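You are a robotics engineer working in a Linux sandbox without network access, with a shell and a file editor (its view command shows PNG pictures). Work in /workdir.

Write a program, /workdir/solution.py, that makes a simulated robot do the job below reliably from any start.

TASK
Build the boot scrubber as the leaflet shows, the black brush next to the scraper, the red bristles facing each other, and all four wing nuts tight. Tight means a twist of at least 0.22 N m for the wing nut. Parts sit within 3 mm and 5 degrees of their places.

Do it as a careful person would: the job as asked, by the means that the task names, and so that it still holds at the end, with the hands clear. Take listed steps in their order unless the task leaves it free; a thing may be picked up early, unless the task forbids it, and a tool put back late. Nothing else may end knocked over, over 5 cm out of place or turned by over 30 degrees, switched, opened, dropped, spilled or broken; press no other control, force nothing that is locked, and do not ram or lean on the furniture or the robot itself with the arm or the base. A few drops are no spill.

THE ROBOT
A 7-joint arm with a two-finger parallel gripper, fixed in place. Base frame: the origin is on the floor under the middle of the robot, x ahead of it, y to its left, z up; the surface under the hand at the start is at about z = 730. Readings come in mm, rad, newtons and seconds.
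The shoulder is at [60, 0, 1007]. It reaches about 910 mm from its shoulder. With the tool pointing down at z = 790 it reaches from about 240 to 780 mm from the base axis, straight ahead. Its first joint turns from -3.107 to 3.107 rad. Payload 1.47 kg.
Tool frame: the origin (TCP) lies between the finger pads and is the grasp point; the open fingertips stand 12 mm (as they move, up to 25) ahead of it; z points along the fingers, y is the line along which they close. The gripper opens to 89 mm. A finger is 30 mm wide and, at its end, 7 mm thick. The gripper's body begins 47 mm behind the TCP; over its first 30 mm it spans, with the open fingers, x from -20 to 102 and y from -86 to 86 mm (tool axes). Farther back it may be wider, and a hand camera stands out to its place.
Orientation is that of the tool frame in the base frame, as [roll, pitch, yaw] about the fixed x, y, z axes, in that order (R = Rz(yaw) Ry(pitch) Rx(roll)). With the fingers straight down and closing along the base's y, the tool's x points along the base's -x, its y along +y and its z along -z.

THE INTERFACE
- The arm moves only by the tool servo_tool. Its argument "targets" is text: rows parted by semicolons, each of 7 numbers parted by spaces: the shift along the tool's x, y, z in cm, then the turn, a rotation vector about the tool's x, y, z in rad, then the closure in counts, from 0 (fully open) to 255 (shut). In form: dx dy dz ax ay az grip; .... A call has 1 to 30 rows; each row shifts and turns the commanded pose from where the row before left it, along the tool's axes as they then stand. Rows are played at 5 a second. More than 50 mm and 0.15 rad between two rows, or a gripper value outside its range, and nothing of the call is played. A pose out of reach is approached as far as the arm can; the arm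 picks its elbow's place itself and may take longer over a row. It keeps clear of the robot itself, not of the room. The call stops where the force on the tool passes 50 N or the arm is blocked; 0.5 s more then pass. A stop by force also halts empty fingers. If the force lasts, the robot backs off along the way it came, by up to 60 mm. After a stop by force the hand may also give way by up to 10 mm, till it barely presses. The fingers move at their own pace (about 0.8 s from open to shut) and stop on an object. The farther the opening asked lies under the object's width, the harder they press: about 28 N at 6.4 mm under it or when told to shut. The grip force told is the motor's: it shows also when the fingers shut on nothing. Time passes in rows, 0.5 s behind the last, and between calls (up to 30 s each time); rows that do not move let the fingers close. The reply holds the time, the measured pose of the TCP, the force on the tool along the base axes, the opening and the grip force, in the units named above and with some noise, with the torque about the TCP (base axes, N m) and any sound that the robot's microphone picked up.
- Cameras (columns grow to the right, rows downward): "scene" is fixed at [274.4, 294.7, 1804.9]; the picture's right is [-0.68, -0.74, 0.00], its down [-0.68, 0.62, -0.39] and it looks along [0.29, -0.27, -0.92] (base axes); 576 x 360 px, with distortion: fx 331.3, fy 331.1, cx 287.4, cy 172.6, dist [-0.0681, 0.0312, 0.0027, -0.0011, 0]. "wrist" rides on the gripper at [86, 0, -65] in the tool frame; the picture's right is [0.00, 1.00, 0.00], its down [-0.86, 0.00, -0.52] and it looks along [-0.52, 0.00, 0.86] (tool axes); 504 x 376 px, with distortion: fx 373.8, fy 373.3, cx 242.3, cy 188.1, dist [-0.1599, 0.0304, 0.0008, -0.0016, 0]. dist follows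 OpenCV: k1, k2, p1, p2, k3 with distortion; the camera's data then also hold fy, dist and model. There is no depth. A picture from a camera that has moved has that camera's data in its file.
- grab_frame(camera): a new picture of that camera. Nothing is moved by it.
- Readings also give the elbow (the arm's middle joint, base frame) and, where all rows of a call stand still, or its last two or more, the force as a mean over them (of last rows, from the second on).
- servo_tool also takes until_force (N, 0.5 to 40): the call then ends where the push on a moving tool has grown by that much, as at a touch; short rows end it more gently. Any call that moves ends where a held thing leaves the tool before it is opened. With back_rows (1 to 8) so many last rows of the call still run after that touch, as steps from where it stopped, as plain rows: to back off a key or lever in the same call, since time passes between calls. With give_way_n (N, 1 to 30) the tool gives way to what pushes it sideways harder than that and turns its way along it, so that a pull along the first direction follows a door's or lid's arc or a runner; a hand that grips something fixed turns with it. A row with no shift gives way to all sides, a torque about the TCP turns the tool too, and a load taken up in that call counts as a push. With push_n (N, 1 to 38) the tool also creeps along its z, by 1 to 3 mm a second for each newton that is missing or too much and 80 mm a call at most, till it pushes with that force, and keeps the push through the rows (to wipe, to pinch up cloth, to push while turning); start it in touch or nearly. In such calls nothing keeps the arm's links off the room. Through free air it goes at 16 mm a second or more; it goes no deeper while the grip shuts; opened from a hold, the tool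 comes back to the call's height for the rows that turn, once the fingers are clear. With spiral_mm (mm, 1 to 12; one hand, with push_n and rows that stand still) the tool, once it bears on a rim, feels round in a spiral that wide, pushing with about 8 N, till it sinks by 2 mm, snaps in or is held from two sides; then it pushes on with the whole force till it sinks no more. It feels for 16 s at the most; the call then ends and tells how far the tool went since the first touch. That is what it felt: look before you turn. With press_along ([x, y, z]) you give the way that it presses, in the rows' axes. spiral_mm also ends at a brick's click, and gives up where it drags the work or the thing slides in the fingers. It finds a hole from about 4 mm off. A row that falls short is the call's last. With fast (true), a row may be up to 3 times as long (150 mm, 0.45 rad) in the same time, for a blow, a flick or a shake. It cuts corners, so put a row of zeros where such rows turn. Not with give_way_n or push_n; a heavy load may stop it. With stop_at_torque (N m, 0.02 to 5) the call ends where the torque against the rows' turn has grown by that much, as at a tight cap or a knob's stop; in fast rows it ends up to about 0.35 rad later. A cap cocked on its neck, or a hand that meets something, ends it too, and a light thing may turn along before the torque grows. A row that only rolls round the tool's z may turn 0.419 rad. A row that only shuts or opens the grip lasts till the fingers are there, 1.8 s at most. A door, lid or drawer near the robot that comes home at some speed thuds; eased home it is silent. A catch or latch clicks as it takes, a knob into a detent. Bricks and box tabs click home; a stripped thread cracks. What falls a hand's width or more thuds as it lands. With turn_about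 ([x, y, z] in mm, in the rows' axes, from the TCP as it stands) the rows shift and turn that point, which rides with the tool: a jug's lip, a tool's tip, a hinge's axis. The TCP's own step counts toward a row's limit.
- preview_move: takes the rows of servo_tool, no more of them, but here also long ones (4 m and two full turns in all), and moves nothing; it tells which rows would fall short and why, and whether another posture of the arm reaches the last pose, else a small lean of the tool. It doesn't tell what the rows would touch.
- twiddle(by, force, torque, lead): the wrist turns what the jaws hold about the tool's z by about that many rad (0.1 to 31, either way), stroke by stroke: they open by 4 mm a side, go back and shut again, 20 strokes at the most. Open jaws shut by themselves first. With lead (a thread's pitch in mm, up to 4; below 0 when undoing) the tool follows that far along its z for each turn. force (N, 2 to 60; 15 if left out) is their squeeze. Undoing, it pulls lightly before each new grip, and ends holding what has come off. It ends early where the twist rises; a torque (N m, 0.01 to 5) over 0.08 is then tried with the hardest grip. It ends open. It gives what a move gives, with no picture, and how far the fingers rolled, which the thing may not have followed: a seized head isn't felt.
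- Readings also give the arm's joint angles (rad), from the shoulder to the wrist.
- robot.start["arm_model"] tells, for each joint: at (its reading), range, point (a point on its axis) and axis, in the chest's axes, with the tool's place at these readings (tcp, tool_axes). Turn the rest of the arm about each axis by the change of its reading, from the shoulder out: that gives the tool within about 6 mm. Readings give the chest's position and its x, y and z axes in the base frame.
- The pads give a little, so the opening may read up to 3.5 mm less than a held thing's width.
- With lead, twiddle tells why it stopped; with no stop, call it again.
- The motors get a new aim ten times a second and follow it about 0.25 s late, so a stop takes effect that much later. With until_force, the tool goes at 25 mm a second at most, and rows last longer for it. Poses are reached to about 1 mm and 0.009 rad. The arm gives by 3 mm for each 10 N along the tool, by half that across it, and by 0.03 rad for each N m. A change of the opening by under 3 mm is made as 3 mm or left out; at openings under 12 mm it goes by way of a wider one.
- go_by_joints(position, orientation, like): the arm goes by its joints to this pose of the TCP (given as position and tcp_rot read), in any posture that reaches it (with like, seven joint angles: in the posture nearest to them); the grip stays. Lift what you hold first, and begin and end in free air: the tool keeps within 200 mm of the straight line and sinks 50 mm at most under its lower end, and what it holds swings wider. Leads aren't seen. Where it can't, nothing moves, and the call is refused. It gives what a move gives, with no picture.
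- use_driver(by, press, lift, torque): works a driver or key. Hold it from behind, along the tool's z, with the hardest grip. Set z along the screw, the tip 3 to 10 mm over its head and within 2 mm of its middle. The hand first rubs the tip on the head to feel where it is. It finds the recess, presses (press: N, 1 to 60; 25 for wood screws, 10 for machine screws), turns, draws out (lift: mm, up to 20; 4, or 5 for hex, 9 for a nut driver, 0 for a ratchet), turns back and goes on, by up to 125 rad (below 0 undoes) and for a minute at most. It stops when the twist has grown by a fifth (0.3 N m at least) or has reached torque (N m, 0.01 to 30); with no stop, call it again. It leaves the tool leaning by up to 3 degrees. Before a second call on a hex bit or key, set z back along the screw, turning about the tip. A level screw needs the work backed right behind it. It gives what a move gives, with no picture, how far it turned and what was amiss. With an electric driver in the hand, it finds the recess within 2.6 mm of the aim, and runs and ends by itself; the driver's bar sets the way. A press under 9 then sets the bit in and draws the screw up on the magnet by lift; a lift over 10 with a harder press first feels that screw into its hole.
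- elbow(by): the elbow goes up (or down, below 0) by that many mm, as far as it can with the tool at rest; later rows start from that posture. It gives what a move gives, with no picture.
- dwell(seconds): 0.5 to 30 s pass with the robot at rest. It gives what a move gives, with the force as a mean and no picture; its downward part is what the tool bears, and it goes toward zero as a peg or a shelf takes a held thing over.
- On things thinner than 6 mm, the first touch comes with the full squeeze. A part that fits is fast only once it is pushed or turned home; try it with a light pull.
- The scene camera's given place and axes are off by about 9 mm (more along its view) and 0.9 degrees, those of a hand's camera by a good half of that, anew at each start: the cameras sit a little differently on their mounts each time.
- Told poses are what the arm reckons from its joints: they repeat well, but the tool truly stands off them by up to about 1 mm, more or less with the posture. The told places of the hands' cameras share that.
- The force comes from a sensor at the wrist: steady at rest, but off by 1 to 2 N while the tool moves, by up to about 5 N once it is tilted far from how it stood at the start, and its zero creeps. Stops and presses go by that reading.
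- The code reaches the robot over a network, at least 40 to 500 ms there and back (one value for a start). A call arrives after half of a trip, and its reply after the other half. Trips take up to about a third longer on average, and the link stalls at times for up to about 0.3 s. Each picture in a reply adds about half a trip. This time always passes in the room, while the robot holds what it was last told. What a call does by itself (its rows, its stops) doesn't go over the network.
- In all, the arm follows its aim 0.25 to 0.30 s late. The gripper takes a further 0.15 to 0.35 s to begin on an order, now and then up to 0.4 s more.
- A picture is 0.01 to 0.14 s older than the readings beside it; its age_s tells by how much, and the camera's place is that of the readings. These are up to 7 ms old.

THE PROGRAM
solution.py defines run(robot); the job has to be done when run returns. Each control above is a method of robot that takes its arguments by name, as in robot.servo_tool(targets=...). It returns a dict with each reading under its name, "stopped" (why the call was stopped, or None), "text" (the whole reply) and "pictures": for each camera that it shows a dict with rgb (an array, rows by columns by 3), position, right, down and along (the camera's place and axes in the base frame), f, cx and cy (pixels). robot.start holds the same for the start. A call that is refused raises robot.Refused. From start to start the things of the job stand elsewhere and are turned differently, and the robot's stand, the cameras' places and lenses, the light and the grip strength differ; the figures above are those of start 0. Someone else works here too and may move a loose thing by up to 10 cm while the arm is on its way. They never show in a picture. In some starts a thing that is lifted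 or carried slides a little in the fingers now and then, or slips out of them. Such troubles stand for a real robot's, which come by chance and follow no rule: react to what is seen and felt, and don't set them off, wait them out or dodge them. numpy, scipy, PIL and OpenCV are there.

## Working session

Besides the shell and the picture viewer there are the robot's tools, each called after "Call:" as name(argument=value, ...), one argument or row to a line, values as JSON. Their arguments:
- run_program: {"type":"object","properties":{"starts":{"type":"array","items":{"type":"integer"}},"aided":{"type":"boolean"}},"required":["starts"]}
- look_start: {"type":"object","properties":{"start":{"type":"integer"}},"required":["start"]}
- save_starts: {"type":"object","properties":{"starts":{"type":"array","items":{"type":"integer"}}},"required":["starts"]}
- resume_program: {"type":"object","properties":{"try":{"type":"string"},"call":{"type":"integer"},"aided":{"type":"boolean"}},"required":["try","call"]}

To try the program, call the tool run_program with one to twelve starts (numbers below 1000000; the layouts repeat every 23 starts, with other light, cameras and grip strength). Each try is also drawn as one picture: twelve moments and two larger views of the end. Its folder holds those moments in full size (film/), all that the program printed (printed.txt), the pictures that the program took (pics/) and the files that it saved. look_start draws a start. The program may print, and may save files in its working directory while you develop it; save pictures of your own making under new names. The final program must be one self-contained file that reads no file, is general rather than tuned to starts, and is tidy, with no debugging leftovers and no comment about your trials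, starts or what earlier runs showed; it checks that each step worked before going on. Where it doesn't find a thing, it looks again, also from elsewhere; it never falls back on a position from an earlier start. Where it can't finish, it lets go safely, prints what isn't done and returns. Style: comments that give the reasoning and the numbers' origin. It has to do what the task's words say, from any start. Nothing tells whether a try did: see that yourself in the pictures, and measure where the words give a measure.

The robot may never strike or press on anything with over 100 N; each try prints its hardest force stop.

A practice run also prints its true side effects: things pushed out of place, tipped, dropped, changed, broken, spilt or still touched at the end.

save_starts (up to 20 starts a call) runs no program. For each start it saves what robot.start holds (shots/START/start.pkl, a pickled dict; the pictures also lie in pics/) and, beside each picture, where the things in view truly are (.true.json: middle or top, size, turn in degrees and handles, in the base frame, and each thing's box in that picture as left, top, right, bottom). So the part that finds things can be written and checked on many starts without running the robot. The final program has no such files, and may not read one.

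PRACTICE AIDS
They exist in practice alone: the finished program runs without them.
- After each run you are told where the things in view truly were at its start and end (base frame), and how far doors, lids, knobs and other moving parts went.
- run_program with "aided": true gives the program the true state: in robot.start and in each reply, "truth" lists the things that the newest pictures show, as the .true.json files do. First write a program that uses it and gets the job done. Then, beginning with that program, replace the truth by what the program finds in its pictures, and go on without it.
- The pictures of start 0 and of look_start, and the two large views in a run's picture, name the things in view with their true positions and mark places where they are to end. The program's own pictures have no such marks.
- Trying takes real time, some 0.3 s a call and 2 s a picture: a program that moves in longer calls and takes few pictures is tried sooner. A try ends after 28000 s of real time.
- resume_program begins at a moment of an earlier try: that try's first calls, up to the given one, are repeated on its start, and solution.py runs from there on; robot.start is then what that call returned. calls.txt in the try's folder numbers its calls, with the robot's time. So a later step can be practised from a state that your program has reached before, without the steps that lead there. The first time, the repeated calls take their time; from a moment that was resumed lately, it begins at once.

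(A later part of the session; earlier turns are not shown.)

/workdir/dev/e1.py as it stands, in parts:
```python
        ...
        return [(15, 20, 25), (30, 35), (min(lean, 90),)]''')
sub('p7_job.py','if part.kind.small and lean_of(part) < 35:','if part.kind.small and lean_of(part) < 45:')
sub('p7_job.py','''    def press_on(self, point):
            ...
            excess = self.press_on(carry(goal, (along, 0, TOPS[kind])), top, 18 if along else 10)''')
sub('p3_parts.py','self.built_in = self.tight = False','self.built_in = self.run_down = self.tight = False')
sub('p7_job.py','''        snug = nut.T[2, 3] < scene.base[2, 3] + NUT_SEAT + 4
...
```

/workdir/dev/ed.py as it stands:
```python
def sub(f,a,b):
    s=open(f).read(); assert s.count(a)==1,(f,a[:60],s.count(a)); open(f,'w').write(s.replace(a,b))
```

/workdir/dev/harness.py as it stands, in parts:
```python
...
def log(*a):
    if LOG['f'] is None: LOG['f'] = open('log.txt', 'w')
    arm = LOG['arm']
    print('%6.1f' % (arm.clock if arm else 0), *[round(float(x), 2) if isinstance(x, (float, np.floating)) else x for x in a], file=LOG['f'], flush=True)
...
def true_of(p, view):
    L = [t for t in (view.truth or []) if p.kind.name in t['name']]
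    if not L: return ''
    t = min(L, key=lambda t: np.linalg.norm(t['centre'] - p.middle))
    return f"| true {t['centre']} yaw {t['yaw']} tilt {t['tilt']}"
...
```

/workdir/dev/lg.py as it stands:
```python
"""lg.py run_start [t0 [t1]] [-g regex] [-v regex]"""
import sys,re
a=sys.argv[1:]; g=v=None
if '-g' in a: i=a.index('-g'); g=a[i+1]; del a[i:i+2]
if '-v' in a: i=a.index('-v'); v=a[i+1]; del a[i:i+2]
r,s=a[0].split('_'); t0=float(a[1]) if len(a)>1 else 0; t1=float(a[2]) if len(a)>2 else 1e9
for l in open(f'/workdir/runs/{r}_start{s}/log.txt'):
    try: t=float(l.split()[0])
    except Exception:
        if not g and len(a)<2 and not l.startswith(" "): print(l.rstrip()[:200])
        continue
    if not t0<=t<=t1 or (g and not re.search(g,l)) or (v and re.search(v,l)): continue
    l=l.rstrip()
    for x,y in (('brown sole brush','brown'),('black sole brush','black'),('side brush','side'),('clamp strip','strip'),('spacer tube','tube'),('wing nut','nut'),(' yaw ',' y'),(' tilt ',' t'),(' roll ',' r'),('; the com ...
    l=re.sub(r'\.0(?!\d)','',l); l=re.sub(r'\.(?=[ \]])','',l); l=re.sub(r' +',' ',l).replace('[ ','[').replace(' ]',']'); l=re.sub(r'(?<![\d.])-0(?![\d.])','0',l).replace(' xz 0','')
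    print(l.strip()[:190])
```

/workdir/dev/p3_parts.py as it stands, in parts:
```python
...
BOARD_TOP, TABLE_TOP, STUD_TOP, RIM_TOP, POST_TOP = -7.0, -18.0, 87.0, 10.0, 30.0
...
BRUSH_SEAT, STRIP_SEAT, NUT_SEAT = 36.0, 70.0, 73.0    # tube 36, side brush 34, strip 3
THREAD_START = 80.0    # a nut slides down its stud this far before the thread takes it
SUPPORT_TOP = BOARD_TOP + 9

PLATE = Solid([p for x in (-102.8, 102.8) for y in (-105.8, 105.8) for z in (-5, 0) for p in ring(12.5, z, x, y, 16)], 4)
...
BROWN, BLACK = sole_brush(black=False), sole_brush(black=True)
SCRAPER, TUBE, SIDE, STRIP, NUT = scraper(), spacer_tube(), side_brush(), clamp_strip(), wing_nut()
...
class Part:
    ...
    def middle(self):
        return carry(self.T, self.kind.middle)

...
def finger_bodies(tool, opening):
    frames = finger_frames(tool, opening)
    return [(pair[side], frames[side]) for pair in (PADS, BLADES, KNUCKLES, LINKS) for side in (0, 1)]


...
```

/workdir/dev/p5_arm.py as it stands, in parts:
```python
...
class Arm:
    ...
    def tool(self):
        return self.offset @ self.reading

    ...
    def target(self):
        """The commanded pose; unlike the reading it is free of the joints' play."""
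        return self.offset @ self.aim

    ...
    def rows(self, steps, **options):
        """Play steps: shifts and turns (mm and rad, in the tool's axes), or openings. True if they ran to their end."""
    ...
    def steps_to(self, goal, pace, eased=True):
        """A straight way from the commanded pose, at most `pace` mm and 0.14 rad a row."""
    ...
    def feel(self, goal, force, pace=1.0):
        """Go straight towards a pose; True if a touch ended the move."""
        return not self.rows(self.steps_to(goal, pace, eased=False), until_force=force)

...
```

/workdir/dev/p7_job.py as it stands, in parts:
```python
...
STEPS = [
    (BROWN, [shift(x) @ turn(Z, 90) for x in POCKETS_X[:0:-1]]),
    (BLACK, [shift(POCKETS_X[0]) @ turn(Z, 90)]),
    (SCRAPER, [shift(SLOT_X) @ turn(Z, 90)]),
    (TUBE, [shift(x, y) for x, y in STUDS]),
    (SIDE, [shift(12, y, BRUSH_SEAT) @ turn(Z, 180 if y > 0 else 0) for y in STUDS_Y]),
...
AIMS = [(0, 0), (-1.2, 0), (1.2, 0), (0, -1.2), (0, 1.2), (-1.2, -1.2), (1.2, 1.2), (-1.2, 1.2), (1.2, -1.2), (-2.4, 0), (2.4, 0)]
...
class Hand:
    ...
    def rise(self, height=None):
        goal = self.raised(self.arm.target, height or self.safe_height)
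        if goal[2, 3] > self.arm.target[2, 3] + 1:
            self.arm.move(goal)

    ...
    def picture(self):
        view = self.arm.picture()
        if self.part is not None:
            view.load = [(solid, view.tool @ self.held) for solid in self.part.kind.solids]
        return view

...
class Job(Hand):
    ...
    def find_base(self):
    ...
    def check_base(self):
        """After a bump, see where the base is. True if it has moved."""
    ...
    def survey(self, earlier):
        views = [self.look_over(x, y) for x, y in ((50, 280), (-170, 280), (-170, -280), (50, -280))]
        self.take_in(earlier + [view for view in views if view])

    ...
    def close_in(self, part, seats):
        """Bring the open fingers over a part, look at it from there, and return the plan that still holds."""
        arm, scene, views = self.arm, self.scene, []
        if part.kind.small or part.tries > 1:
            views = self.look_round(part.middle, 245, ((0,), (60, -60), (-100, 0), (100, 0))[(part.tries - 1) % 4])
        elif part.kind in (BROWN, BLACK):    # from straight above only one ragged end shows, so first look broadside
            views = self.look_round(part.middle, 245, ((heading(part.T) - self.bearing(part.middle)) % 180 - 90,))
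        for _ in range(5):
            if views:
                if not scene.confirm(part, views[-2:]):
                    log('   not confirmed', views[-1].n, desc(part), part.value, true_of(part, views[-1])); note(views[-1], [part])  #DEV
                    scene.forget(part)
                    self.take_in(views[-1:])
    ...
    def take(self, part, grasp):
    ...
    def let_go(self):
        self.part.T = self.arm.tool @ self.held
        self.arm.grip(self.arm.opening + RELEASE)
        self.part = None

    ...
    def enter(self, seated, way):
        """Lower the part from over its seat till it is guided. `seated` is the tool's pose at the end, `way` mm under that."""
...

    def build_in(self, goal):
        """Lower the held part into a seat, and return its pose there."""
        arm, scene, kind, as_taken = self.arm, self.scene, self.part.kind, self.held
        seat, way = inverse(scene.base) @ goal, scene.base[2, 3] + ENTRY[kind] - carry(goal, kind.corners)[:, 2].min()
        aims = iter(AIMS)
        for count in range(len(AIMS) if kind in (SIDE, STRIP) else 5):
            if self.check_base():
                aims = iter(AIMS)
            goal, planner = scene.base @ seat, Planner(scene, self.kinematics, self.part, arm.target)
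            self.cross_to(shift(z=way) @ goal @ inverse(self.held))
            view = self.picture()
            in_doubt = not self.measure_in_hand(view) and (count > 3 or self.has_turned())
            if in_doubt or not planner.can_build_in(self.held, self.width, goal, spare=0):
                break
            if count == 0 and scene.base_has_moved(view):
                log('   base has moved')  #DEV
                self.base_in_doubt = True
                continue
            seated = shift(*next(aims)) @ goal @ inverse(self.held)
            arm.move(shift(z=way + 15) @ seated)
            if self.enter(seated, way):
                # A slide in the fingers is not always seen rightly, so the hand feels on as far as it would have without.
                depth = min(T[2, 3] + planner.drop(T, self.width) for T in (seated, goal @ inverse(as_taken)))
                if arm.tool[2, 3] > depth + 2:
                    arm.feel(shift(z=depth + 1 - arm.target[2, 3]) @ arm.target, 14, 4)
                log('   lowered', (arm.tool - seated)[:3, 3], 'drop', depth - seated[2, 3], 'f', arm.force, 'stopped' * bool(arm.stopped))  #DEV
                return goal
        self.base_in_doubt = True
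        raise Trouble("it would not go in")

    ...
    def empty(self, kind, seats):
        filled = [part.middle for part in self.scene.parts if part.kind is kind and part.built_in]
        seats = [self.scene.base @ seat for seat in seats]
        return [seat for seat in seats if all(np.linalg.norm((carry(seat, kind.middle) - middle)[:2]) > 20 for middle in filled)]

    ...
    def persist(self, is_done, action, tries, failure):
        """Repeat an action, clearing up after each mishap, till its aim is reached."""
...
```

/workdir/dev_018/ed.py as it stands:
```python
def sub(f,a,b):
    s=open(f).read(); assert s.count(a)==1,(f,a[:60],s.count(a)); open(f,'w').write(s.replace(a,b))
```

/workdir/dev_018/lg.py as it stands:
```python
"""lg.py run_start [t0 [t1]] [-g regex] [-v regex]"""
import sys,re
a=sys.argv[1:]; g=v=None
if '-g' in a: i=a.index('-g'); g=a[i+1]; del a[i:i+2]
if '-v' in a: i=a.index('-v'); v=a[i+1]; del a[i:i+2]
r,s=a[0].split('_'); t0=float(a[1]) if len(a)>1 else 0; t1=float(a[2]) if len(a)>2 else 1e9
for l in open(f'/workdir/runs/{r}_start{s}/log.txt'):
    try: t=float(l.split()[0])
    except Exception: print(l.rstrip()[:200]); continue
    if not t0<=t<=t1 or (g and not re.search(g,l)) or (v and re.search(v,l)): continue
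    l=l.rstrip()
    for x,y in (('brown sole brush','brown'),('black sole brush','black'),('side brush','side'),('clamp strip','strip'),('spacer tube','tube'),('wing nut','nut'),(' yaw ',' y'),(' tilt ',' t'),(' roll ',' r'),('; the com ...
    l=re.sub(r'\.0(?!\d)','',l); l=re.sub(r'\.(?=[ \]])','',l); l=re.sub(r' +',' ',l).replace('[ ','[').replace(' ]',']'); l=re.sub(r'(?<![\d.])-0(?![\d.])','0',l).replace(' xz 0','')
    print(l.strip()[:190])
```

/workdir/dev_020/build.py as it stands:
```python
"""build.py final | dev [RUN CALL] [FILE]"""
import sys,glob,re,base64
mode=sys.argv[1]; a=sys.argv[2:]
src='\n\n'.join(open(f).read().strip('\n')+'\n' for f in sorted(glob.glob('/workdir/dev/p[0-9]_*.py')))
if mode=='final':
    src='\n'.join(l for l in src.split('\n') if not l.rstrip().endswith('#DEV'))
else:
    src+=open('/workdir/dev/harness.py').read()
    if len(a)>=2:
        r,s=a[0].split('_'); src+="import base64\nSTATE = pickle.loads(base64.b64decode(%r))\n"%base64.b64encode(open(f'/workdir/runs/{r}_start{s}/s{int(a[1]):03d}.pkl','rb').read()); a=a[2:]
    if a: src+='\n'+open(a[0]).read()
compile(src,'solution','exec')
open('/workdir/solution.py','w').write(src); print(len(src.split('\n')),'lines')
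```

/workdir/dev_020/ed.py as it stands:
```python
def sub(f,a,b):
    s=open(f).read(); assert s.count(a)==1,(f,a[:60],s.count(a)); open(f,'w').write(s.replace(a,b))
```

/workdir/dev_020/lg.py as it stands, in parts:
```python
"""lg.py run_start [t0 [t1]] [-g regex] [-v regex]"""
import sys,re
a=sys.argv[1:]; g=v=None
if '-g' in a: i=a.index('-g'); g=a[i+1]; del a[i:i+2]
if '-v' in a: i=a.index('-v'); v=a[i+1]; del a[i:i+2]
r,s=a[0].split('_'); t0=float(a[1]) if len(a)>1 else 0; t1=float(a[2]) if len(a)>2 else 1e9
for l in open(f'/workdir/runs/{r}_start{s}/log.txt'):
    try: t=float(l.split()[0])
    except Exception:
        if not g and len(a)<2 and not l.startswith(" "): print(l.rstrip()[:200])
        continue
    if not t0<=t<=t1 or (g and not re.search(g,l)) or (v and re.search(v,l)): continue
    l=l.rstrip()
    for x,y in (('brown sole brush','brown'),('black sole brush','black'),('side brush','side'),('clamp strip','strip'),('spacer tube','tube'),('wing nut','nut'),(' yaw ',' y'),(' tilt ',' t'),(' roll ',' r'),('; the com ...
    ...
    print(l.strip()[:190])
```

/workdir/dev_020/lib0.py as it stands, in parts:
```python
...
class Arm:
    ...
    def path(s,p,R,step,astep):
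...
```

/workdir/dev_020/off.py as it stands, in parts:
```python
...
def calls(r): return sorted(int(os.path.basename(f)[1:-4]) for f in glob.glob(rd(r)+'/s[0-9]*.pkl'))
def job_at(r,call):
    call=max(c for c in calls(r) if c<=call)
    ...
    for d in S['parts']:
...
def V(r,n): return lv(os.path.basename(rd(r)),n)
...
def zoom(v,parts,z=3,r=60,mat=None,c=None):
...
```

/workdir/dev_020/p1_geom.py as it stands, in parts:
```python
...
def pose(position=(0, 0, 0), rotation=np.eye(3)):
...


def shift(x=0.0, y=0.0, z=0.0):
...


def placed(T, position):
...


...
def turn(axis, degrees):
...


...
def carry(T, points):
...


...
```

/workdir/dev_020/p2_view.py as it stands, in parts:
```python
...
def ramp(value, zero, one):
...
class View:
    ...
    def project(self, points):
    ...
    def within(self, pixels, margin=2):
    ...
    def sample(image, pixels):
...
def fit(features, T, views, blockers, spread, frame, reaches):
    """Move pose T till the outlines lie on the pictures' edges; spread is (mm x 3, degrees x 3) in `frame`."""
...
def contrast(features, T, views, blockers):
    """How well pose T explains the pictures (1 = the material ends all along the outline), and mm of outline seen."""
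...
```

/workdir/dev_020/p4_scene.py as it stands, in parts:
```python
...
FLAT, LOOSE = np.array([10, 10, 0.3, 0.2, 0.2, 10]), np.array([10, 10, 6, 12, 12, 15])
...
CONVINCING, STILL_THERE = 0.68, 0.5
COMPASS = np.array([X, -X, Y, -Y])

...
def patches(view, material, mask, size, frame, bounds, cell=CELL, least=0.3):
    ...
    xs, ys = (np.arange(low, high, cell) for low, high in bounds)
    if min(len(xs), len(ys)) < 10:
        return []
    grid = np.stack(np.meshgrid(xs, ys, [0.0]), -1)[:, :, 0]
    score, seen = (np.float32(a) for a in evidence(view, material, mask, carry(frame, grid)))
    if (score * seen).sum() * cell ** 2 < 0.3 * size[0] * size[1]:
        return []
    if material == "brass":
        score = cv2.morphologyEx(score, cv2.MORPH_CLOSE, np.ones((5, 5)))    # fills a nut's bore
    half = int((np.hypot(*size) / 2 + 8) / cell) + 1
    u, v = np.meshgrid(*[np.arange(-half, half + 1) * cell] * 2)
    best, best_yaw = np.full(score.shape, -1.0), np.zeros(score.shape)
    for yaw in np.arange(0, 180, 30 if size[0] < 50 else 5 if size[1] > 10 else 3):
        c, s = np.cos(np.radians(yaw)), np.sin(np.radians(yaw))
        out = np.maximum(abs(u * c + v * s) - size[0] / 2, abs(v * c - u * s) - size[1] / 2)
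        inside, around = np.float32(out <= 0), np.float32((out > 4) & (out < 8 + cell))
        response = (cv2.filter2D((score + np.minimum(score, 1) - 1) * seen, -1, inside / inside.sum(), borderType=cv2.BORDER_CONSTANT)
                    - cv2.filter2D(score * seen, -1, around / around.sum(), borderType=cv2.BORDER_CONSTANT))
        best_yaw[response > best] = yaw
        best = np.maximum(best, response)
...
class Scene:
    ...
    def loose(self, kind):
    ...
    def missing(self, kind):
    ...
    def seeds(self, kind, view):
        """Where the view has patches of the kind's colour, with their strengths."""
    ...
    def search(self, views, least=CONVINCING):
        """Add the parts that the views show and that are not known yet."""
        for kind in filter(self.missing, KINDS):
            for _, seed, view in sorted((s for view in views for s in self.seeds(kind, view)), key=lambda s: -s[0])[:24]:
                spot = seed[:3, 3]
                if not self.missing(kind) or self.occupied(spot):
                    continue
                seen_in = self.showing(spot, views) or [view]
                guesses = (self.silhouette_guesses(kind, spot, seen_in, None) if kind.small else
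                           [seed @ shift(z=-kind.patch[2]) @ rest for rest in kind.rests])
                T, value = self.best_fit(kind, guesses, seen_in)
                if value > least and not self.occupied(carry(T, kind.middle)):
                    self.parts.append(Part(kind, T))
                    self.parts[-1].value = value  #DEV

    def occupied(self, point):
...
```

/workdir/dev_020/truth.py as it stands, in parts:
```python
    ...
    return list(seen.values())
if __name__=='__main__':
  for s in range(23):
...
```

```bash
cd /workdir/dev; python3 lg.py 025_112 -g 'side|press|lowered|TROUBLE|touch|astray' | tail -n +12 | cut -c1-170 | head -60
```

```text
237.5 pressed 0 0.99 f [0.3 0.6 0.5]
247.3 TROUBLE it is not where it was
277.4 lowered [0.6 0.4 3.4] drop 1.98 f [0.3 0.7 -0.3]
309.4 lowered [0.5 0 3.5] drop 2.37 f [0 0.6 -0.3]
348.8 lowered [-0.5 0.4 1.6] drop -0.08 f [-0.1 0.4 -0.3]
419.6 lowered [-0.4 0.5 3.4] drop 2.63 f [0.1 0.5 -0.2]
423 fetch side [697.3 243.4 758.3] y180 t0 call 196
428 seen 45 side [697.8 244 758.2] y-180 t0 [0.84 0.84] | [698 246 758] y-90 t0
437 TROUBLE a move was stopped (row 5: the held thing left the tool)
441.2 fetch side [697.5 335.2 758.1] y-180 t0 call 205
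446.5 seen 46 side [698 336.1 758.1] y180 t0 [0.9 0.9] | [698 338 758] y-90 t0
455.5 TROUBLE a move was stopped (row 5: the held thing left the tool)
460.8 found side [694.4 331.7 758.1] y-180 t0 0.93 | [694 335 758] y-90 t0
460.8 found side [697.3 243.8 758] y180 t0 0.76 | [698 246 758] y-90 t0
460.8 fetch side [697.3 243.8 758] y180 t0 call 215
469.5 seen 48 side [696.3 243.9 758.4] y180 t0 [0.93 0.93] | [698 246 758] y-90 t0
483.1 in hand 49 [-0.8 0.2 -0.3] [52 1] w 56.8 side [683.9 -89.3 877.8] y0 t0 | [684 -88 878] y90 t0
492.6 lowered [1.2 -0.6 28.9] drop -0.22 f [1.3 1 -1.1] stopped
501.1 pressed 0 32.31 f [-0.3 0.8 0.2]
507.4 pressed 40 28.7 f [0.3 1 0.7]
513.4 pressed -40 35.13 f [-0.3 1.2 0.6]
518.8 pressed 0 32.01 f [-0.3 1 0.5]
518.8 TROUBLE it does not sit in its place
533.4 fetch side [694.4 331.7 758.1] y-180 t0 call 248
539.9 seen 53 side [694.4 333.1 758.2] y180 t0 [0.81 0.81] | [694 335 758] y-90 t0
550.8 in hand 54 [0.2 0.1 -0.2] [52 0.99] w 56.8 side [684.5 67.8 878] y180 t0 | [685 69 878] y-90 t0
560.8 lowered [-0.3 0 0.6] drop -0.07 f [0.3 0.9 -1.2]
568.8 pressed 0 1.29 f [-0.6 1.4 0.7]
568.8 fetch side [685.7 -89.5 830] y0 t0 call 264
579 not confirmed 56 side [685.7 -89.5 830] y0 t0 [0.18 0.02] | [686 -88 831] y90 t4
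579 TROUBLE it is not where it was
582.9 found side [710.9 -59.8 765] y-180 t0 0.74 | [686 -88 831] y90 t4
582.9 fetch side [710.9 -59.8 765] y-180 t0 call 271
582.9 TROUBLE the hand cannot get at it
582.9 fetch side [710.9 -59.8 765] y-180 t0 call 271
592.9 not confirmed 59 side [710.9 -59.8 765] y-180 t0 [0.41 0.75] | [686 -88 831] y90 t4
592.9 TROUBLE it is not where it was
661.8 found side [700.3 -84.6 765] y-178 t0 0.74 | [686 -88 831] y90 t4
661.8 fetch side [700.3 -84.6 765] y-178 t0 call 313
661.8 TROUBLE the hand cannot get at it
661.8 fetch side [700.3 -84.6 765] y-178 t0 call 313
671.9 not confirmed 80 side [700.3 -84.6 765] y-178 t0 [0.06 0.11] | [686 -88 831] y90 t4
671.9 TROUBLE it is not where it was
739.8 found side [700.1 -85.4 765] y-178 t0 0.73 | [686 -88 831] y90 t4
739.8 fetch side [700.1 -85.4 765] y-178 t0 call 355
739.8 TROUBLE the hand cannot get at it
739.8 fetch side [700.1 -85.4 765] y-178 t0 call 355
750.8 not confirmed 101 side [700.1 -85.4 765] y-178 t0 [0.07 0.12] | [686 -88 831] y90 t4
750.8 TROUBLE it is not where it was
822.4 found side [700.5 -84.7 765] y-178 t0 0.74 | [686 -88 831] y90 t4
822.4 fetch side [700.5 -84.7 765] y-178 t0 call 397
822.4 TROUBLE the hand cannot get at it
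822.4 fetch side [700.5 -84.7 765] y-178 t0 call 397
832.7 not confirmed 122 side [700.5 -84.7 765] y-178 t0 [0.06 0.09] | [686 -88 831] y90 t4
832.7 TROUBLE it is not where it was
902.2 found side [699.8 -84.8 765] y-178 t0 0.76 | [686 -88 831] y90 t4
902.2 fetch side [699.8 -84.8 765] y-178 t0 call 439
902.2 TROUBLE the hand cannot get at it
902.2 fetch side [699.8 -84.8 765] y-178 t0 call 439
911.7 not confirmed 143 side [699.8 -84.8 765] y-178 t0 [0.07 0.06] | [686 -88 831] y90 t4
```

```bash
cd /workdir/dev; grep -h "lowered.*stopped" ../runs/01[4-9]*/log.txt ../runs/02*/log.txt | awk '{$1="";print}' | cut -c1-90 | sort | awk 'NR%1==0' | head -50; cat > t2.py <<'EOF'
from off import *
import dv
job=job_at('025_106',20)
ims=[]
for n in range(1,12):
    v=V('025_106',n); p=np.array([573,-259,780.])
    if v.within(v.project(p),10):
        T=pose((573,-259,741.3+0))@turn(Z,90); part=Part(SCRAPER,T)
        print(n,[(round(s,2),seed[:3,3].round()) for s,seed,_ in job.scene.seeds(SCRAPER,v)], contrast(SCRAPER.features,T,[v],[[]]))
        ims+= [zoom(v,[part],2,120),zoom(v,[part],2,120,'steel')]
cv2.imwrite('/workdir/pics/t.png',np.hstack(ims[:4]))
EOF
python3 t2.py
```

```text
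 lowered [ 0. -0. 0.6] drop 0 f [-0.5 -0.2 -0.6] stopped
 lowered [ 0. -0.1 0.5] drop 0.0 f [0.1 0.2 0.6] stopped
 lowered [ 0. -0.1 0.7] drop 0 f [ 0.3 -0.2 -0.2] stopped
 lowered [ 0. -0.4 0.5] drop 0.0 f [ 1.2 -0.2 1. ] stopped
 lowered [ 0.1 -0.1 0.3] drop 0.0 f [ 0.4 0.2 -0.7] stopped
 lowered [ 0.1 -0.1 0.4] drop 0.0 f [-0.2 -0.4 -0.2] stopped
 lowered [ 0.1 -0.3 0.4] drop 0.0 f [-0.2 -0.7 1.1] stopped
 lowered [ 0.1 -0.3 0.7] drop 0.0 f [ 0.2 -0.4 0. ] stopped
 lowered [ 0.1 -0.4 0.2] drop 0.0 f [ 0.4 -0.8 -0.1] stopped
 lowered [ 0.1 -0.4 0.4] drop -0.01 f [-0.1 -0.3 -1. ] stopped
 lowered [ 0.1 -0.4 0.7] drop -0.01 f [ 0.9 -2. -0.9] stopped
 lowered [ 0.1 -0.5 0.3] drop -0.05 f [ 0.7 0. -0.8] stopped
 lowered [ 0.1 -0.6 0.3] drop 0.0 f [ 1.4 -1.2 -0.7] stopped
 lowered [ 0.1 -0.6 4.5] drop 3.95 f [-0.5 -0.3 -0.3] stopped
 lowered [ 0.1 -0.7 0.1] drop 0 f [ 0.2 -0.8 -0.8] stopped
 lowered [ 0.1 -1.5 5.4] drop 4.9 f [ 0. -0.3 1.3] stopped
 lowered [ 0.1 0.8 33.2] drop -0.04 f [-0.1 -0.2 -1.8] stopped
 lowered [ 0.2 -0.1 0.8] drop 0 f [-0.5 0. 1.2] stopped
 lowered [ 0.2 -0.1 4.9] drop 4.43 f [-0.2 -0.6 0.2] stopped
 lowered [ 0.2 -0.1 5.2] drop 4.49 f [ 0.2 -0.1 0.4] stopped
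 lowered [ 0.2 -0.2 69.4] drop 2.08 f [-2.8 -0.6 -0.7] stopped
 lowered [ 0.2 -0.5 0.5] drop 0.0 f [ 0.5 0.4 -0.4] stopped
 lowered [ 0.3 -0. 0.6] drop -0.04 f [-0.3 -0.4 0.2] stopped
 lowered [ 0.3 -0.1 5.4] drop 4.56 f [0.2 0.1 0.4] stopped
 lowered [ 0.3 -0.1 69.1] drop 0.65 f [-0.3 -0.6 -1. ] stopped
 lowered [ 0.3 -0.2 32.7] drop 0 f [ 0.2 -0.3 -1.4] stopped
 lowered [ 0.3 -0.8 28.8] drop -0.12 f [ 1.6 -0.1 -1.3] stopped
 lowered [ 0.4 -0. 5.7] drop 4.94 f [-0.1 -0.3 0.3] stopped
 lowered [ 0.4 -0.1 4.8] drop 3.94 f [-0.2 -0.2 0.3] stopped
 lowered [ 0.4 -0.2 0.3] drop 0 f [ 0.2 0.2 -0.2] stopped
 lowered [ 0.4 -0.2 0.4] drop 0 f [ 0.3 -0.9 -0.5] stopped
 lowered [ 0.4 -0.2 4.8] drop 3.12 f [ 0. -1.5 -1.1] stopped
 lowered [ 0.4 -0.2 69.8] drop 0.96 f [ 0. -0.4 -0.3] stopped
 lowered [ 0.4 -0.3 69.6] drop 1.25 f [-0.4 0.4 -0.1] stopped
 lowered [ 0.4 -0.4 0.5] drop 0 f [ 0.6 -0.7 -0.3] stopped
 lowered [ 0.4 0. 32.5] drop 0 f [-0.3 -0.9 -1.2] stopped
 lowered [ 0.4 0.2 29. ] drop 0 f [ 1.1 0.1 -0.5] stopped
 lowered [ 0.4 0.3 70.5] drop 1.33 f [-0.4 -0.4 0.8] stopped
 lowered [ 0.5 -0.1 70.5] drop 0.95 f [-0.5 -0.4 -0.2] stopped
 lowered [ 0.5 -0.2 70.2] drop 2.4 f [ 0.8 -0.1 0.6] stopped
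 lowered [ 0.5 -0.3 70.7] drop 1.48 f [ 0. 0.2 -0.5] stopped
 lowered [ 0.6 0. 70.2] drop 1.74 f [-0.2 -0.2 -0.1] stopped
 lowered [ 0.7 -0.2 69. ] drop 2.18 f [ 0. -0.5 -0.6] stopped
 lowered [ 0.7 0. 29.3] drop -0.09 f [0.2 0.5 0.2] stopped
 lowered [ 0.7 0.2 70. ] drop 0.52 f [-0.3 0.1 0. ] stopped
 lowered [ 1. -0.1 35.1] drop 0.0 f [ 0.5 -0.3 -1.1] stopped
 lowered [ 1. -0.1 70. ] drop 0.84 f [-0.3 0.2 -0.2] stopped
 lowered [ 1. 0.2 70. ] drop 1.3 f [0. 0. 0.1] stopped
 lowered [ 1. 0.3 70. ] drop 1.13 f [ 0.2 -0.3 0.1] stopped
 lowered [ 1.2 -0.4 70.6] drop 0.74 f [ 0. -0.8 0. ] stopped
7 [(np.float64(0.56), array([ 392., -129.,  777.])), (np.float64(0.5), array([ 489., -173.,  777.])), (np.float64(0.47), array([ 333., -231.,  777.])), (np.float64(0.41), array([ 450., -100.,  777.])), (np.float64(0.4), array([ 423., -314.,  777.])), (np.float64(0.39), array([ 371., -287.,  777.]))] (0.6134306192398071, 316.0)
8 [] (0.655383288860321, 254.0)
9 [(np.float64(0.82), array([ 521., -244.,  788.]))] (0.8092595338821411, 316.0)
10 [] (0.10649427771568298, 316.0)
```

```bash
cd /workdir/dev; for d in ../runs/01[6-9]* ../runs/02*; do awk -v d=${d#../runs/} '/lowered/{s=$0; gsub(/[][]/," ",s); split(s,a," "); if (a[5]>20) {print d, $0; n=3; next}} n>0{ if ($0 ~ /seated|pressed|TROUBLE/) print "      ", substr($0,1,110); n--}' $d/log.txt 2>/dev/null; done | sed 's/  */ /g; s/\(0\.[0-9][0-9]\)[0-9]*/\1/' | cut -c1-110 | head -70; grep -c "lowered" ../runs/025*/log.txt | head -3
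```

```text
016_start6 346.2 lowered [ 0.4 0.2 29. ] drop 0 f [ 1.1 0.1 -0.5] stopped
 353.1 pressed 0 0.92 f [-0.5 0. 0.8]
016_start9 329.1 lowered [ 1.2 -0.4 70.6] drop 0.74 f [ 0. -0.8 0. ] stopped
 331.9 seated? (30, (0.68, 112.0), array([-0.2, 0.2, -0. ]))
018_start2 215.8 lowered [ 0.2 -0.2 69.4] drop 2.08 f [-2.8 -0.6 -0.7] stopped
 218.0 seated? (27, (0.80, 112.0), array([ 0.5, 0.5, -0. ]))
018_start4 492.7 lowered [ 0.3 -0.2 32.7] drop 0 f [ 0.2 -0.3 -1.4] stopped
 500.3 pressed 0 0.78 f [-0.4 -0.3 1. ]
018_start7 297.4 lowered [ 0.5 -0.1 70.5] drop 0.95 f [-0.5 -0.4 -0.2] stopped
 299.8 seated? (35, (0.76, 112.0), array([ 0.4, -0.1, -0. ]))
018_start7 415.2 lowered [ 0.4 0. 32.5] drop 0 f [-0.3 -0.9 -1.2] stopped
 422.1 pressed 0 1.45 f [ 0.2 -1. 1.3]
018_start8 276.4 lowered [ 1. 0.2 70. ] drop 1.3 f [0. 0. 0.1] stopped
 278.4 seated? (34, (0.87, 112.0), array([ 0.6, 0.3, -0.1]))
019_start64 269.4 lowered [ 0.4 0.3 70.5] drop 1.33 f [-0.4 -0.4 0.8] stopped
 272.0 seated? (29, (0.05, 112.0), array([ 0.2, -0.2, -0. ]))
 276.7 seated? (30, (0.69, 110.0), array([-0.3, -1.6, 0. ]))
019_start67 239.3 lowered [ 0.4 -0.2 69.8] drop 0.96 f [ 0. -0.4 -0.3] stopped
 241.8 seated? (27, (0.89, 112.0), array([ 0.2, 0.1, -0. ]))
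019_start68 211.8 lowered [ 1. -0.1 70. ] drop 0.84 f [-0.3 0.2 -0.2] stopped
 213.8 seated? (28, (0.94, 112.0), array([ 0.3, 0.4, -0. ]))
020_start70 354.7 lowered [ 0.7 -0.2 69. ] drop 2.18 f [ 0. -0.5 -0.6] stopped
 357.3 seated? (42, (0.91, 112.0), array([-0.1, -0.5, -0.1]))
020_start74 360.5 lowered [ 0.3 -0.8 28.8] drop -0.12 f [ 1.6 -0.1 -1.3] stopped
 367.5 pressed 0 -0.56 f [-1. 0.9 0.1]
020_start75 298.7 lowered [ 0.3 -0.1 69.1] drop 0.65 f [-0.3 -0.6 -1. ] stopped
 301.3 seated? (35, (0.78, 112.0), array([ 0.5, -0.3, -0. ]))
020_start78 372.9 lowered [ 1.6 0.3 34.2] drop -0.27 f [-0.5 -0.1 -0.1] stopped
 379.5 pressed 0 0.79 f [-0.2 0.1 0.8]
025_start100 289.9 lowered [ 1.3 0.4 71. ] drop 0.95 f [-0.3 -0.1 0.7] stopped
 292.4 seated? (29, (0.03, 112.0), array([ 0.4, -0.5, -0. ]))
 295.5 seated? (30, (0.60, 110.0), array([-0. , -2.2, 0. ]))
025_start100 393.3 lowered [ 0.7 0.2 70. ] drop 0.52 f [-0.3 0.1 0. ] stopped
 396.2 seated? (41, (0.88, 114.0), array([ 0.1, 0.1, -0.1]))
025_start103 375.1 lowered [ 1. -0.1 35.1] drop 0.0 f [ 0.5 -0.3 -1.1] stopped
 384.7 pressed 0 1.47 f [0. 0.2 1. ]
025_start109 278.6 lowered [ 1.2 0. 70.4] drop 2.52 f [-0.3 -0.2 -0.6] stopped
 281.0 seated? (34, (0.77, 112.0), array([ 0.4, 0. , -0.1]))
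025_start110 363.5 lowered [ 0.7 0. 29.3] drop -0.09 f [0.2 0.5 0.2] stopped
 373.1 pressed 0 0.94 f [-0.2 0.9 1.5]
025_start111 257.0 lowered [ 0.6 0. 70.2] drop 1.74 f [-0.2 -0.2 -0.1] stopped
 259.8 seated? (26, (0.87, 112.0), array([-0.1, 0.1, -0. ]))
025_start111 352.4 lowered [ 0.4 -0.3 69.6] drop 1.25 f [-0.4 0.4 -0.1] stopped
 355.1 seated? (37, (0.82, 112.0), array([-0.6, 0.4, -0. ]))
025_start112 492.6 lowered [ 1.2 -0.6 28.9] drop -0.22 f [ 1.3 1. -1.1] stopped
 501.1 pressed 0 32.31 f [-0.3 0.8 0.2]
 507.4 pressed 40 28.7 f [0.3 1. 0.7]
 513.4 pressed -40 35.13 f [-0.3 1.2 0.6]
025_start94 273.8 lowered [ 1. 0.3 70. ] drop 1.13 f [ 0.2 -0.3 0.1] stopped
 275.8 seated? (34, (0.72, 114.0), array([ 0.3, -0.4, -0. ]))
025_start94 323.6 lowered [ 0.5 -0.2 70.2] drop 2.4 f [ 0.8 -0.1 0.6] stopped
 325.8 seated? (41, (0.78, 112.0), array([ 0.4, 0.1, -0. ]))
025_start95 268.0 lowered [ 0.5 -0.3 70.7] drop 1.48 f [ 0. 0.2 -0.5] stopped
 270.0 seated? (35, (0.96, 112.0), array([-0.2, -0.2, -0.1]))
025_start95 379.4 lowered [ 0.1 0.8 33.2] drop -0.04 f [-0.1 -0.2 -1.8] stopped
 388.8 pressed 0 1.13 f [ 0. -0.2 0.5]
../runs/025_start100/log.txt:16
../runs/025_start103/log.txt:16
../runs/025_start106/log.txt:3
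```

View /workdir/pics/t.png

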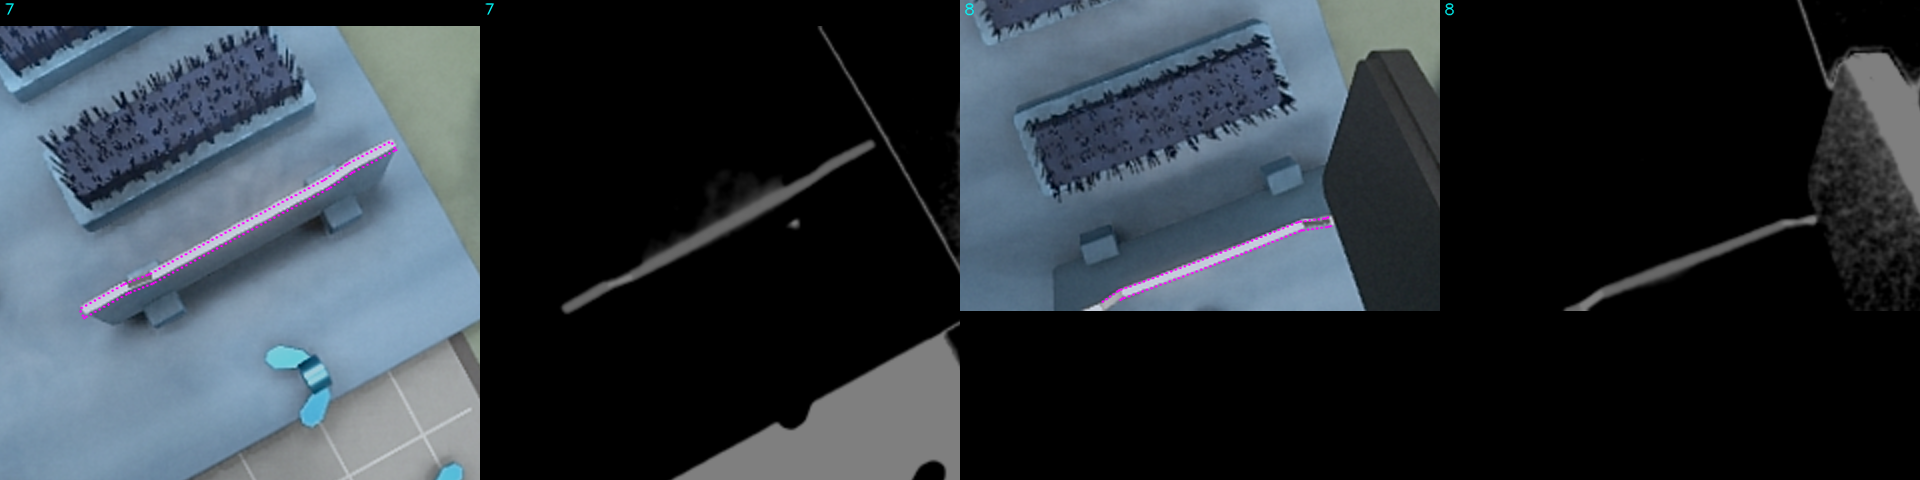

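```bash
cd /workdir/dev; cat > t12.py <<'EOF'
from off import *
import dv
def runs(pats):
    for p in pats:
        for d in sorted(glob.glob(f'/workdir/runs/{p}_start*')):
            r=os.path.basename(d).replace('start','')
            if calls(r) and calls(r)[0]<30: yield r
if __name__=='__main__':
  for r in runs(['018','019','020','025']):
    job=job_at(r,calls(r)[0]); S=job.scene; out=[]
    S.parts=[p for p in S.parts if p.kind in (SIDE,BROWN,BLACK,STRIP)]
    for n in range(1,job.n+1):
        v=V(r,n); t=[t for t in (v.truth or []) if 'scraper' in t['name']]
        if not t: continue
        c=np.array(t[0]['centre'],float); T=pose(c-(0,0,25))@turn(Z,t[0]['yaw']); 
        if not v.within(v.project(carry(T,[(-60,0,47),(60,0,47)])),5).all(): continue
        T=fit(SCRAPER.features,T,[v],[[]],FLAT,T,(5,2,1))
        px=v.project(carry(T,[(x,0,44) for x in range(-35,36,5)]))[None]; col=v.sample(v.rgb,px)[0].mean(0)
        s=[s for s,seed,_ in S.seeds(SCRAPER,v) if np.linalg.norm((seed[:3,3]-c)[:2])<25]
        out.append('%d: b/r %.2f g/r %.2f L %d seed %s c %.2f'%(n,col[2]/col[0],col[1]/col[0],col.mean(),np.round(s[:1],2).tolist(),contrast(SCRAPER.features,T,[v],[[]])[0]))
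    print(r,' | '.join(out))
EOF
python3 t12.py
```

```text
018_10 7: b/r 0.95 g/r 0.99 L 281 seed [0.43] c 0.91
018_13 7: b/r 1.02 g/r 1.01 L 280 seed [0.64] c 0.86
018_15 7: b/r 1.05 g/r 1.03 L 262 seed [0.77] c 0.78
018_16 7: b/r 1.08 g/r 1.06 L 281 seed [0.67] c 0.82
018_2 7: b/r 0.98 g/r 0.98 L 251 seed [0.53] c 0.88
018_4 7: b/r 1.05 g/r 1.02 L 290 seed [0.57] c 0.89
018_7 7: b/r 1.01 g/r 0.99 L 208 seed [0.57] c 0.88
018_8 1: b/r 0.95 g/r 0.96 L 196 seed [] c 0.92 | 7: b/r 0.96 g/r 0.97 L 252 seed [0.42] c 0.93
019_51 7: b/r 1.08 g/r 1.03 L 267 seed [0.64] c 0.86
019_57 7: b/r 0.92 g/r 0.98 L 273 seed [0.6] c 0.87
019_60 7: b/r 0.94 g/r 0.96 L 296 seed [0.51] c 0.90
019_63 7: b/r 1.00 g/r 1.00 L 245 seed [0.53] c 0.89
019_64 7: b/r 0.94 g/r 0.97 L 248 seed [0.59] c 0.84
019_65 7: b/r 1.00 g/r 1.02 L 208 seed [0.57] c 0.88
019_67 7: b/r 1.09 g/r 1.03 L 282 seed [0.66] c 0.91
019_68 7: b/r 0.99 g/r 1.01 L 282 seed [0.64] c 0.84
020_69 7: b/r 1.02 g/r 1.04 L 251 seed [0.53] c 0.89
020_70 7: b/r 1.14 g/r 1.06 L 294 seed [0.65] c 0.80
020_72 7: b/r 1.04 g/r 1.01 L 268 seed [0.47] c 0.94 | 8: b/r 1.04 g/r 1.03 L 226 seed [] c 0.59
020_74 7: b/r 1.06 g/r 1.04 L 216 seed [0.5] c 0.92
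020_75 7: b/r 1.05 g/r 1.03 L 273 seed [0.58] c 0.89
020_77 1: b/r 0.93 g/r 0.97 L 140 seed [] c 0.77 | 7: b/r 0.98 g/r 0.98 L 265 seed [0.57] c 0.89
020_78 7: b/r 1.09 g/r 1.01 L 290 seed [0.67] c 0.88
020_80 7: b/r 0.97 g/r 0.98 L 304 seed [0.54] c 0.87
020_81 7: b/r 1.07 g/r 1.03 L 282 seed [0.61] c 0.88
025_100 1: b/r 0.93 g/r 0.97 L 154 seed [] c 0.79 | 7: b/r 0.94 g/r 0.97 L 290 seed [0.48] c 0.91
025_103 7: b/r 1.00 g/r 1.00 L 272 seed [0.68] c 0.81
025_106 7: b/r 0.86 g/r 0.91 L 190 seed [] c 0.71
025_109 7: b/r 1.02 g/r 1.00 L 248 seed [0.73] c 0.75
025_110 7: b/r 0.95 g/r 0.97 L 245 seed [0.58] c 0.80
025_111 7: b/r 1.04 g/r 1.01 L 272 seed [0.69] c 0.80
025_112 7: b/r 1.04 g/r 1.01 L 242 seed [0.63] c 0.87
025_113 7: b/r 0.96 g/r 1.00 L 266 seed [0.62] c 0.85
025_92 7: b/r 0.95 g/r 0.98 L 234 seed [0.54] c 0.90
025_94 7: b/r 1.00 g/r 0.98 L 202 seed [0.52] c 0.91
025_95 7: b/r 1.05 g/r 1.04 L 273 seed [0.73] c 0.82
025_97 7: b/r 1.01 g/r 1.02 L 286 seed [0.64] c 0.84
```

```bash
cd /workdir/dev; cat > t2.py <<'EOF'
from t12 import *
def variants(v):
    r,g,b=cv2.split(cv2.GaussianBlur(v.rgb,(0,0),0.7)+3); light=(r+g+b)/3
    return {'old':v.score['steel'],'A':ramp(b/r,0.66,0.84)*ramp(g/r,1.14,1.07),'B':ramp(b/r,0.64,0.80)*ramp(light,115,160),'C':ramp(b,105,160)*ramp(b/r,0.62,0.72)}
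res={}
for r in ['025_106','025_109','025_94','018_8','020_72','020_77','019_65','020_70','018_10']:
    job=job_at(r,calls(r)[0]); S=job.scene
    S.parts=[p for p in S.parts if p.kind in (SIDE,BROWN,BLACK,STRIP)]
    for n in list(range(1,job.n+1))+(list(range(21,60)) if r=='025_106' else []):
        v=V(r,n); t=[t for t in (v.truth or []) if 'scraper' in t['name']]
        if not t: continue
        c=np.array(t[0]['centre'],float); T0=pose(c-(0,0,25))@turn(Z,t[0]['yaw']); 
        if not v.within(v.project(carry(T0,[(-60,0,47),(60,0,47)])),5).all(): continue
        out=[]
        for name,sc in variants(v).items():
            v.score['steel']=np.float32(sc)
            T=fit(SCRAPER.features,T0,[v],[[]],FLAT,T0,(5,2,1))
            seeds=S.seeds(SCRAPER,v); s=[s for s,seed,_ in seeds if np.linalg.norm((seed[:3,3]-c)[:2])<25]
            out.append('%s %s/%d c %.2f'%(name,np.round(s[:1],2).tolist(),len(seeds),contrast(SCRAPER.features,T,[v],[[]])[0]))
        print(r,n,' | '.join(out))
EOF
python3 t2.py
```

```text
025_106 7 old []/7 c 0.71 | A [0.58]/8 c 0.74 | B [0.35]/1 c 0.89 | C []/0 c 0.90
025_106 22 old []/5 c 0.76 | A [0.58]/5 c 0.78 | B []/0 c 0.90 | C []/0 c 0.91
025_106 37 old []/8 c 0.76 | A [0.58]/8 c 0.78 | B []/0 c 0.90 | C []/0 c 0.90
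025_106 51 old []/0 c 0.81 | A []/1 c 0.80 | B []/1 c 0.79 | C []/0 c 0.81
025_106 52 old []/5 c 0.78 | A [0.52]/5 c 0.85 | B []/0 c 0.90 | C []/0 c 0.91
025_109 7 old [0.73]/7 c 0.75 | A [0.78]/6 c 0.54 | B [0.64]/1 c 0.84 | C [0.59]/1 c 0.87
025_94 7 old [0.52]/6 c 0.91 | A [0.69]/6 c 0.79 | B []/0 c 0.91 | C []/0 c 0.90
018_8 1 old []/7 c 0.92 | A [0.41]/8 c 0.91 | B []/1 c 0.89 | C []/1 c 0.87
018_8 7 old [0.42]/8 c 0.93 | A [0.6]/8 c 0.81 | B [0.43]/4 c 0.85 | C [0.38]/4 c 0.88
020_72 7 old [0.47]/8 c 0.94 | A [0.63]/8 c 0.84 | B [0.34]/1 c 0.91 | C [0.3]/1 c 0.91
020_72 8 old []/1 c 0.59 | A []/1 c 0.46 | B [0.41]/1 c 0.49 | C []/1 c 0.52
020_77 1 old []/7 c 0.77 | A [0.35]/8 c 0.74 | B []/2 c 0.68 | C []/2 c 0.68
020_77 7 old [0.57]/8 c 0.89 | A [0.74]/8 c 0.78 | B [0.44]/2 c 0.91 | C [0.39]/2 c 0.91
019_65 7 old [0.57]/8 c 0.88 | A [0.7]/8 c 0.73 | B [0.31]/1 c 0.91 | C []/0 c 0.91
020_70 7 old [0.65]/7 c 0.80 | A [0.67]/7 c 0.69 | B [0.47]/3 c 0.90 | C [0.47]/4 c 0.91
018_10 7 old [0.43]/8 c 0.91 | A [0.62]/8 c 0.79 | B [0.36]/3 c 0.90 | C []/2 c 0.91
```

```bash
cd /workdir/dev; python3 - <<'EOF'
from ed import sub
sub('p4_scene.py','''        score = cv2.morphologyEx(score, cv2.MORPH_CLOSE, np.ones((5, 5)))    # fills a nut's bore
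''','''        score = cv2.morphologyEx(score, cv2.MORPH_CLOSE, np.ones((5, 5)))    # fills a nut's bore
    if size[1] < 10:
        score = cv2.dilate(score, np.ones((3, 3)))    # an edge is hardly wider than a cell
''')
EOF
cat > t2.py <<'EOF'
from t12 import *
def variants(v):
    r,g,b=cv2.split(cv2.GaussianBlur(v.rgb,(0,0),0.7)+3); light=(r+g+b)/3
    C=ramp(b,105,160)*ramp(b/r,0.62,0.72); D=ramp(b,95,135)*ramp(b/r,0.64,0.76)
    return {'old':v.score['steel'],'C':C,'D':D,'max':np.maximum(C,v.score['steel'])}
res={}
for r in list(runs(['020','025'])):
    job=job_at(r,calls(r)[0]); S=job.scene; S.parts=[p for p in S.parts if p.kind in (SIDE,BROWN,BLACK,STRIP)]
    near=[int(l.split()[2]) for l in open(rd(r)+'/log.txt') if ' seen ' in l and 'scraper' in l]
    for n in [7]+near:
        v=V(r,n); t=[t for t in (v.truth or []) if 'scraper' in t['name']]
        if not t: continue
        c=np.array(t[0]['centre'],float); T0=pose(c-(0,0,25))@turn(Z,t[0]['yaw']); B=[finger_bodies(v.tool,v.opening)]
        for name,sc in variants(v).items():
            v.score['steel']=np.float32(sc)
            T=fit(SCRAPER.features,T0,[v],B,FLAT,T0,(5,2,1))
            res.setdefault(('c',n==7,name),[]).append(contrast(SCRAPER.features,T,[v],B)[0])
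            if n==7: res.setdefault(('seed',1,name),[]).append(max([0]+[s for s,seed,_ in S.seeds(SCRAPER,v) if np.linalg.norm((seed[:3,3]-c)[:2])<25]))
for k,v in sorted(res.items()): print(k,np.round(np.sort(v)[:5],2).tolist(),round(np.median(v),2))
EOF
python3 t2.py
```

```text
('c', False, 'C') [0.23, 0.3, 0.45, 0.57, 0.61] 0.71
('c', False, 'D') [0.39, 0.41, 0.66, 0.69, 0.76] 0.82
('c', False, 'max') [0.89, 0.93, 0.95, 0.95, 0.98] 0.98
('c', False, 'old') [0.89, 0.95, 0.95, 0.95, 0.98] 0.98
('c', True, 'C') [0.85, 0.86, 0.87, 0.87, 0.89] 0.91
('c', True, 'D') [0.76, 0.77, 0.79, 0.81, 0.84] 0.89
('c', True, 'max') [0.74, 0.79, 0.79, 0.8, 0.81] 0.87
('c', True, 'old') [0.71, 0.75, 0.8, 0.8, 0.8] 0.87
('seed', 1, 'C') [0.9, 0.9, 0.9, 0.9, 0.9] 0.91
('seed', 1, 'D') [0.87, 0.87, 0.88, 0.88, 0.88] 0.9
('seed', 1, 'max') [0.92, 0.92, 0.93, 0.93, 0.94] 0.95
('seed', 1, 'old') [0.58, 0.93, 0.93, 0.94, 0.94] 0.95
```

```bash
cd /workdir/dev; python3 - <<'EOF'
from ed import sub
sub('p3_parts.py','''THREAD_START = 80.0    # a nut slides down its stud this far before the thread takes it
''','''THREAD_START = 80.0    # a nut slides down its stud this far before the thread takes it
SHOULDER = 70.5    # under its thread a stud is a little thicker, and a hole's rim can catch there
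''')
sub('p7_job.py','''    def build_in(self, goal):''','''    def pass_shoulder(self, height):
        """Feel the part past the studs' shoulders, which it meets with the tool at this height."""
        arm = self.arm
        level = placed(arm.target, (*arm.target[:2, 3], height))
        # A firm push on one shoulder would pivot a side brush in the fingers and wedge it, so the touch is light.
        for aim in AIMS:
            arm.feel(shift(*aim, 4) @ level, 6, 4)
            arm.feel(shift(*aim, -5) @ level, 3)
            log('   shoulder', aim, arm.tool[2, 3] - height, 'f', arm.force, 't', arm.torque * 100, 'stopped' * bool(arm.stopped))  #DEV
            if arm.tool[2, 3] < height - 3.5:
                return

    def build_in(self, goal):''')
sub('p7_job.py','''            if self.enter(seated, way):
''','''            if self.enter(seated, way):
                if kind in (TUBE, SIDE):
                    self.pass_shoulder(seated[2, 3] + way - STUD_TOP + SHOULDER)
''')
sub('p7_job.py','''        if part.kind.small or part.tries > 1:
            views =''','''        if part.kind.small or part.tries > 1:
            views =''')
sub('p4_scene.py','''                if not self.missing(kind) or self.occupied(spot):''','''                if not self.missing(kind) or self.occupied(spot) or np.hypot(*spot[:2]) > FARTHEST:''')
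sub('p4_scene.py','''COMPASS = np.array([X, -X, Y, -Y])''','''FARTHEST = 930.0    # mm from the robot's axis; beyond it the fingers cannot touch the table
COMPASS = np.array([X, -X, Y, -Y])''')
EOF
cat > x3.py <<'EOF'
def _b(self):
    arm = self.arm
    self.persist(lambda: self.scene, lambda: self.survey(self.find_base()), 3, "the base was not found")
    scene = self.scene; seats = self.empty(SIDE, STEPS[4][1])
    part = min(scene.loose(SIDE), key=lambda p: np.linalg.norm(p.middle[:2])); part.tries = 1
    plan = self.close_in(part, seats); self.take(part, plan.grasp)
    goal = self.build_in(plan.goal); seated = arm.target
    for off in [(1.3, 0), (-1.3, 0), (0, 1.3), (0, -1.3), (0.9, 0.9), (-0.9, -0.9), (0.9, -0.9), (-0.9, 0.9)]:
        arm.feel(shift(z=43) @ seated, 14, 4); arm.rows(arm.steps_to(shift(*off, 43) @ seated, 4))
        log('OFFSET', off, arm.force)
        self.pass_shoulder(seated[2, 3] - 1 + 34.5)
        arm.feel(shift(z=10 + seated[2, 3] - arm.target[2, 3]) @ arm.target, 14, 4)
        v = self.picture(); log('  result', (arm.tool - seated)[:3, 3], bool(arm.stopped), true_of(Part(SIDE, goal), v))
    arm.feel(seated, 14, 4); self.let_go(); self.base_in_doubt = True; self.rise(); self.check_base()
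Job.build = _b
EOF
python3 build.py dev x3.py
```

```text
2130 lines
```

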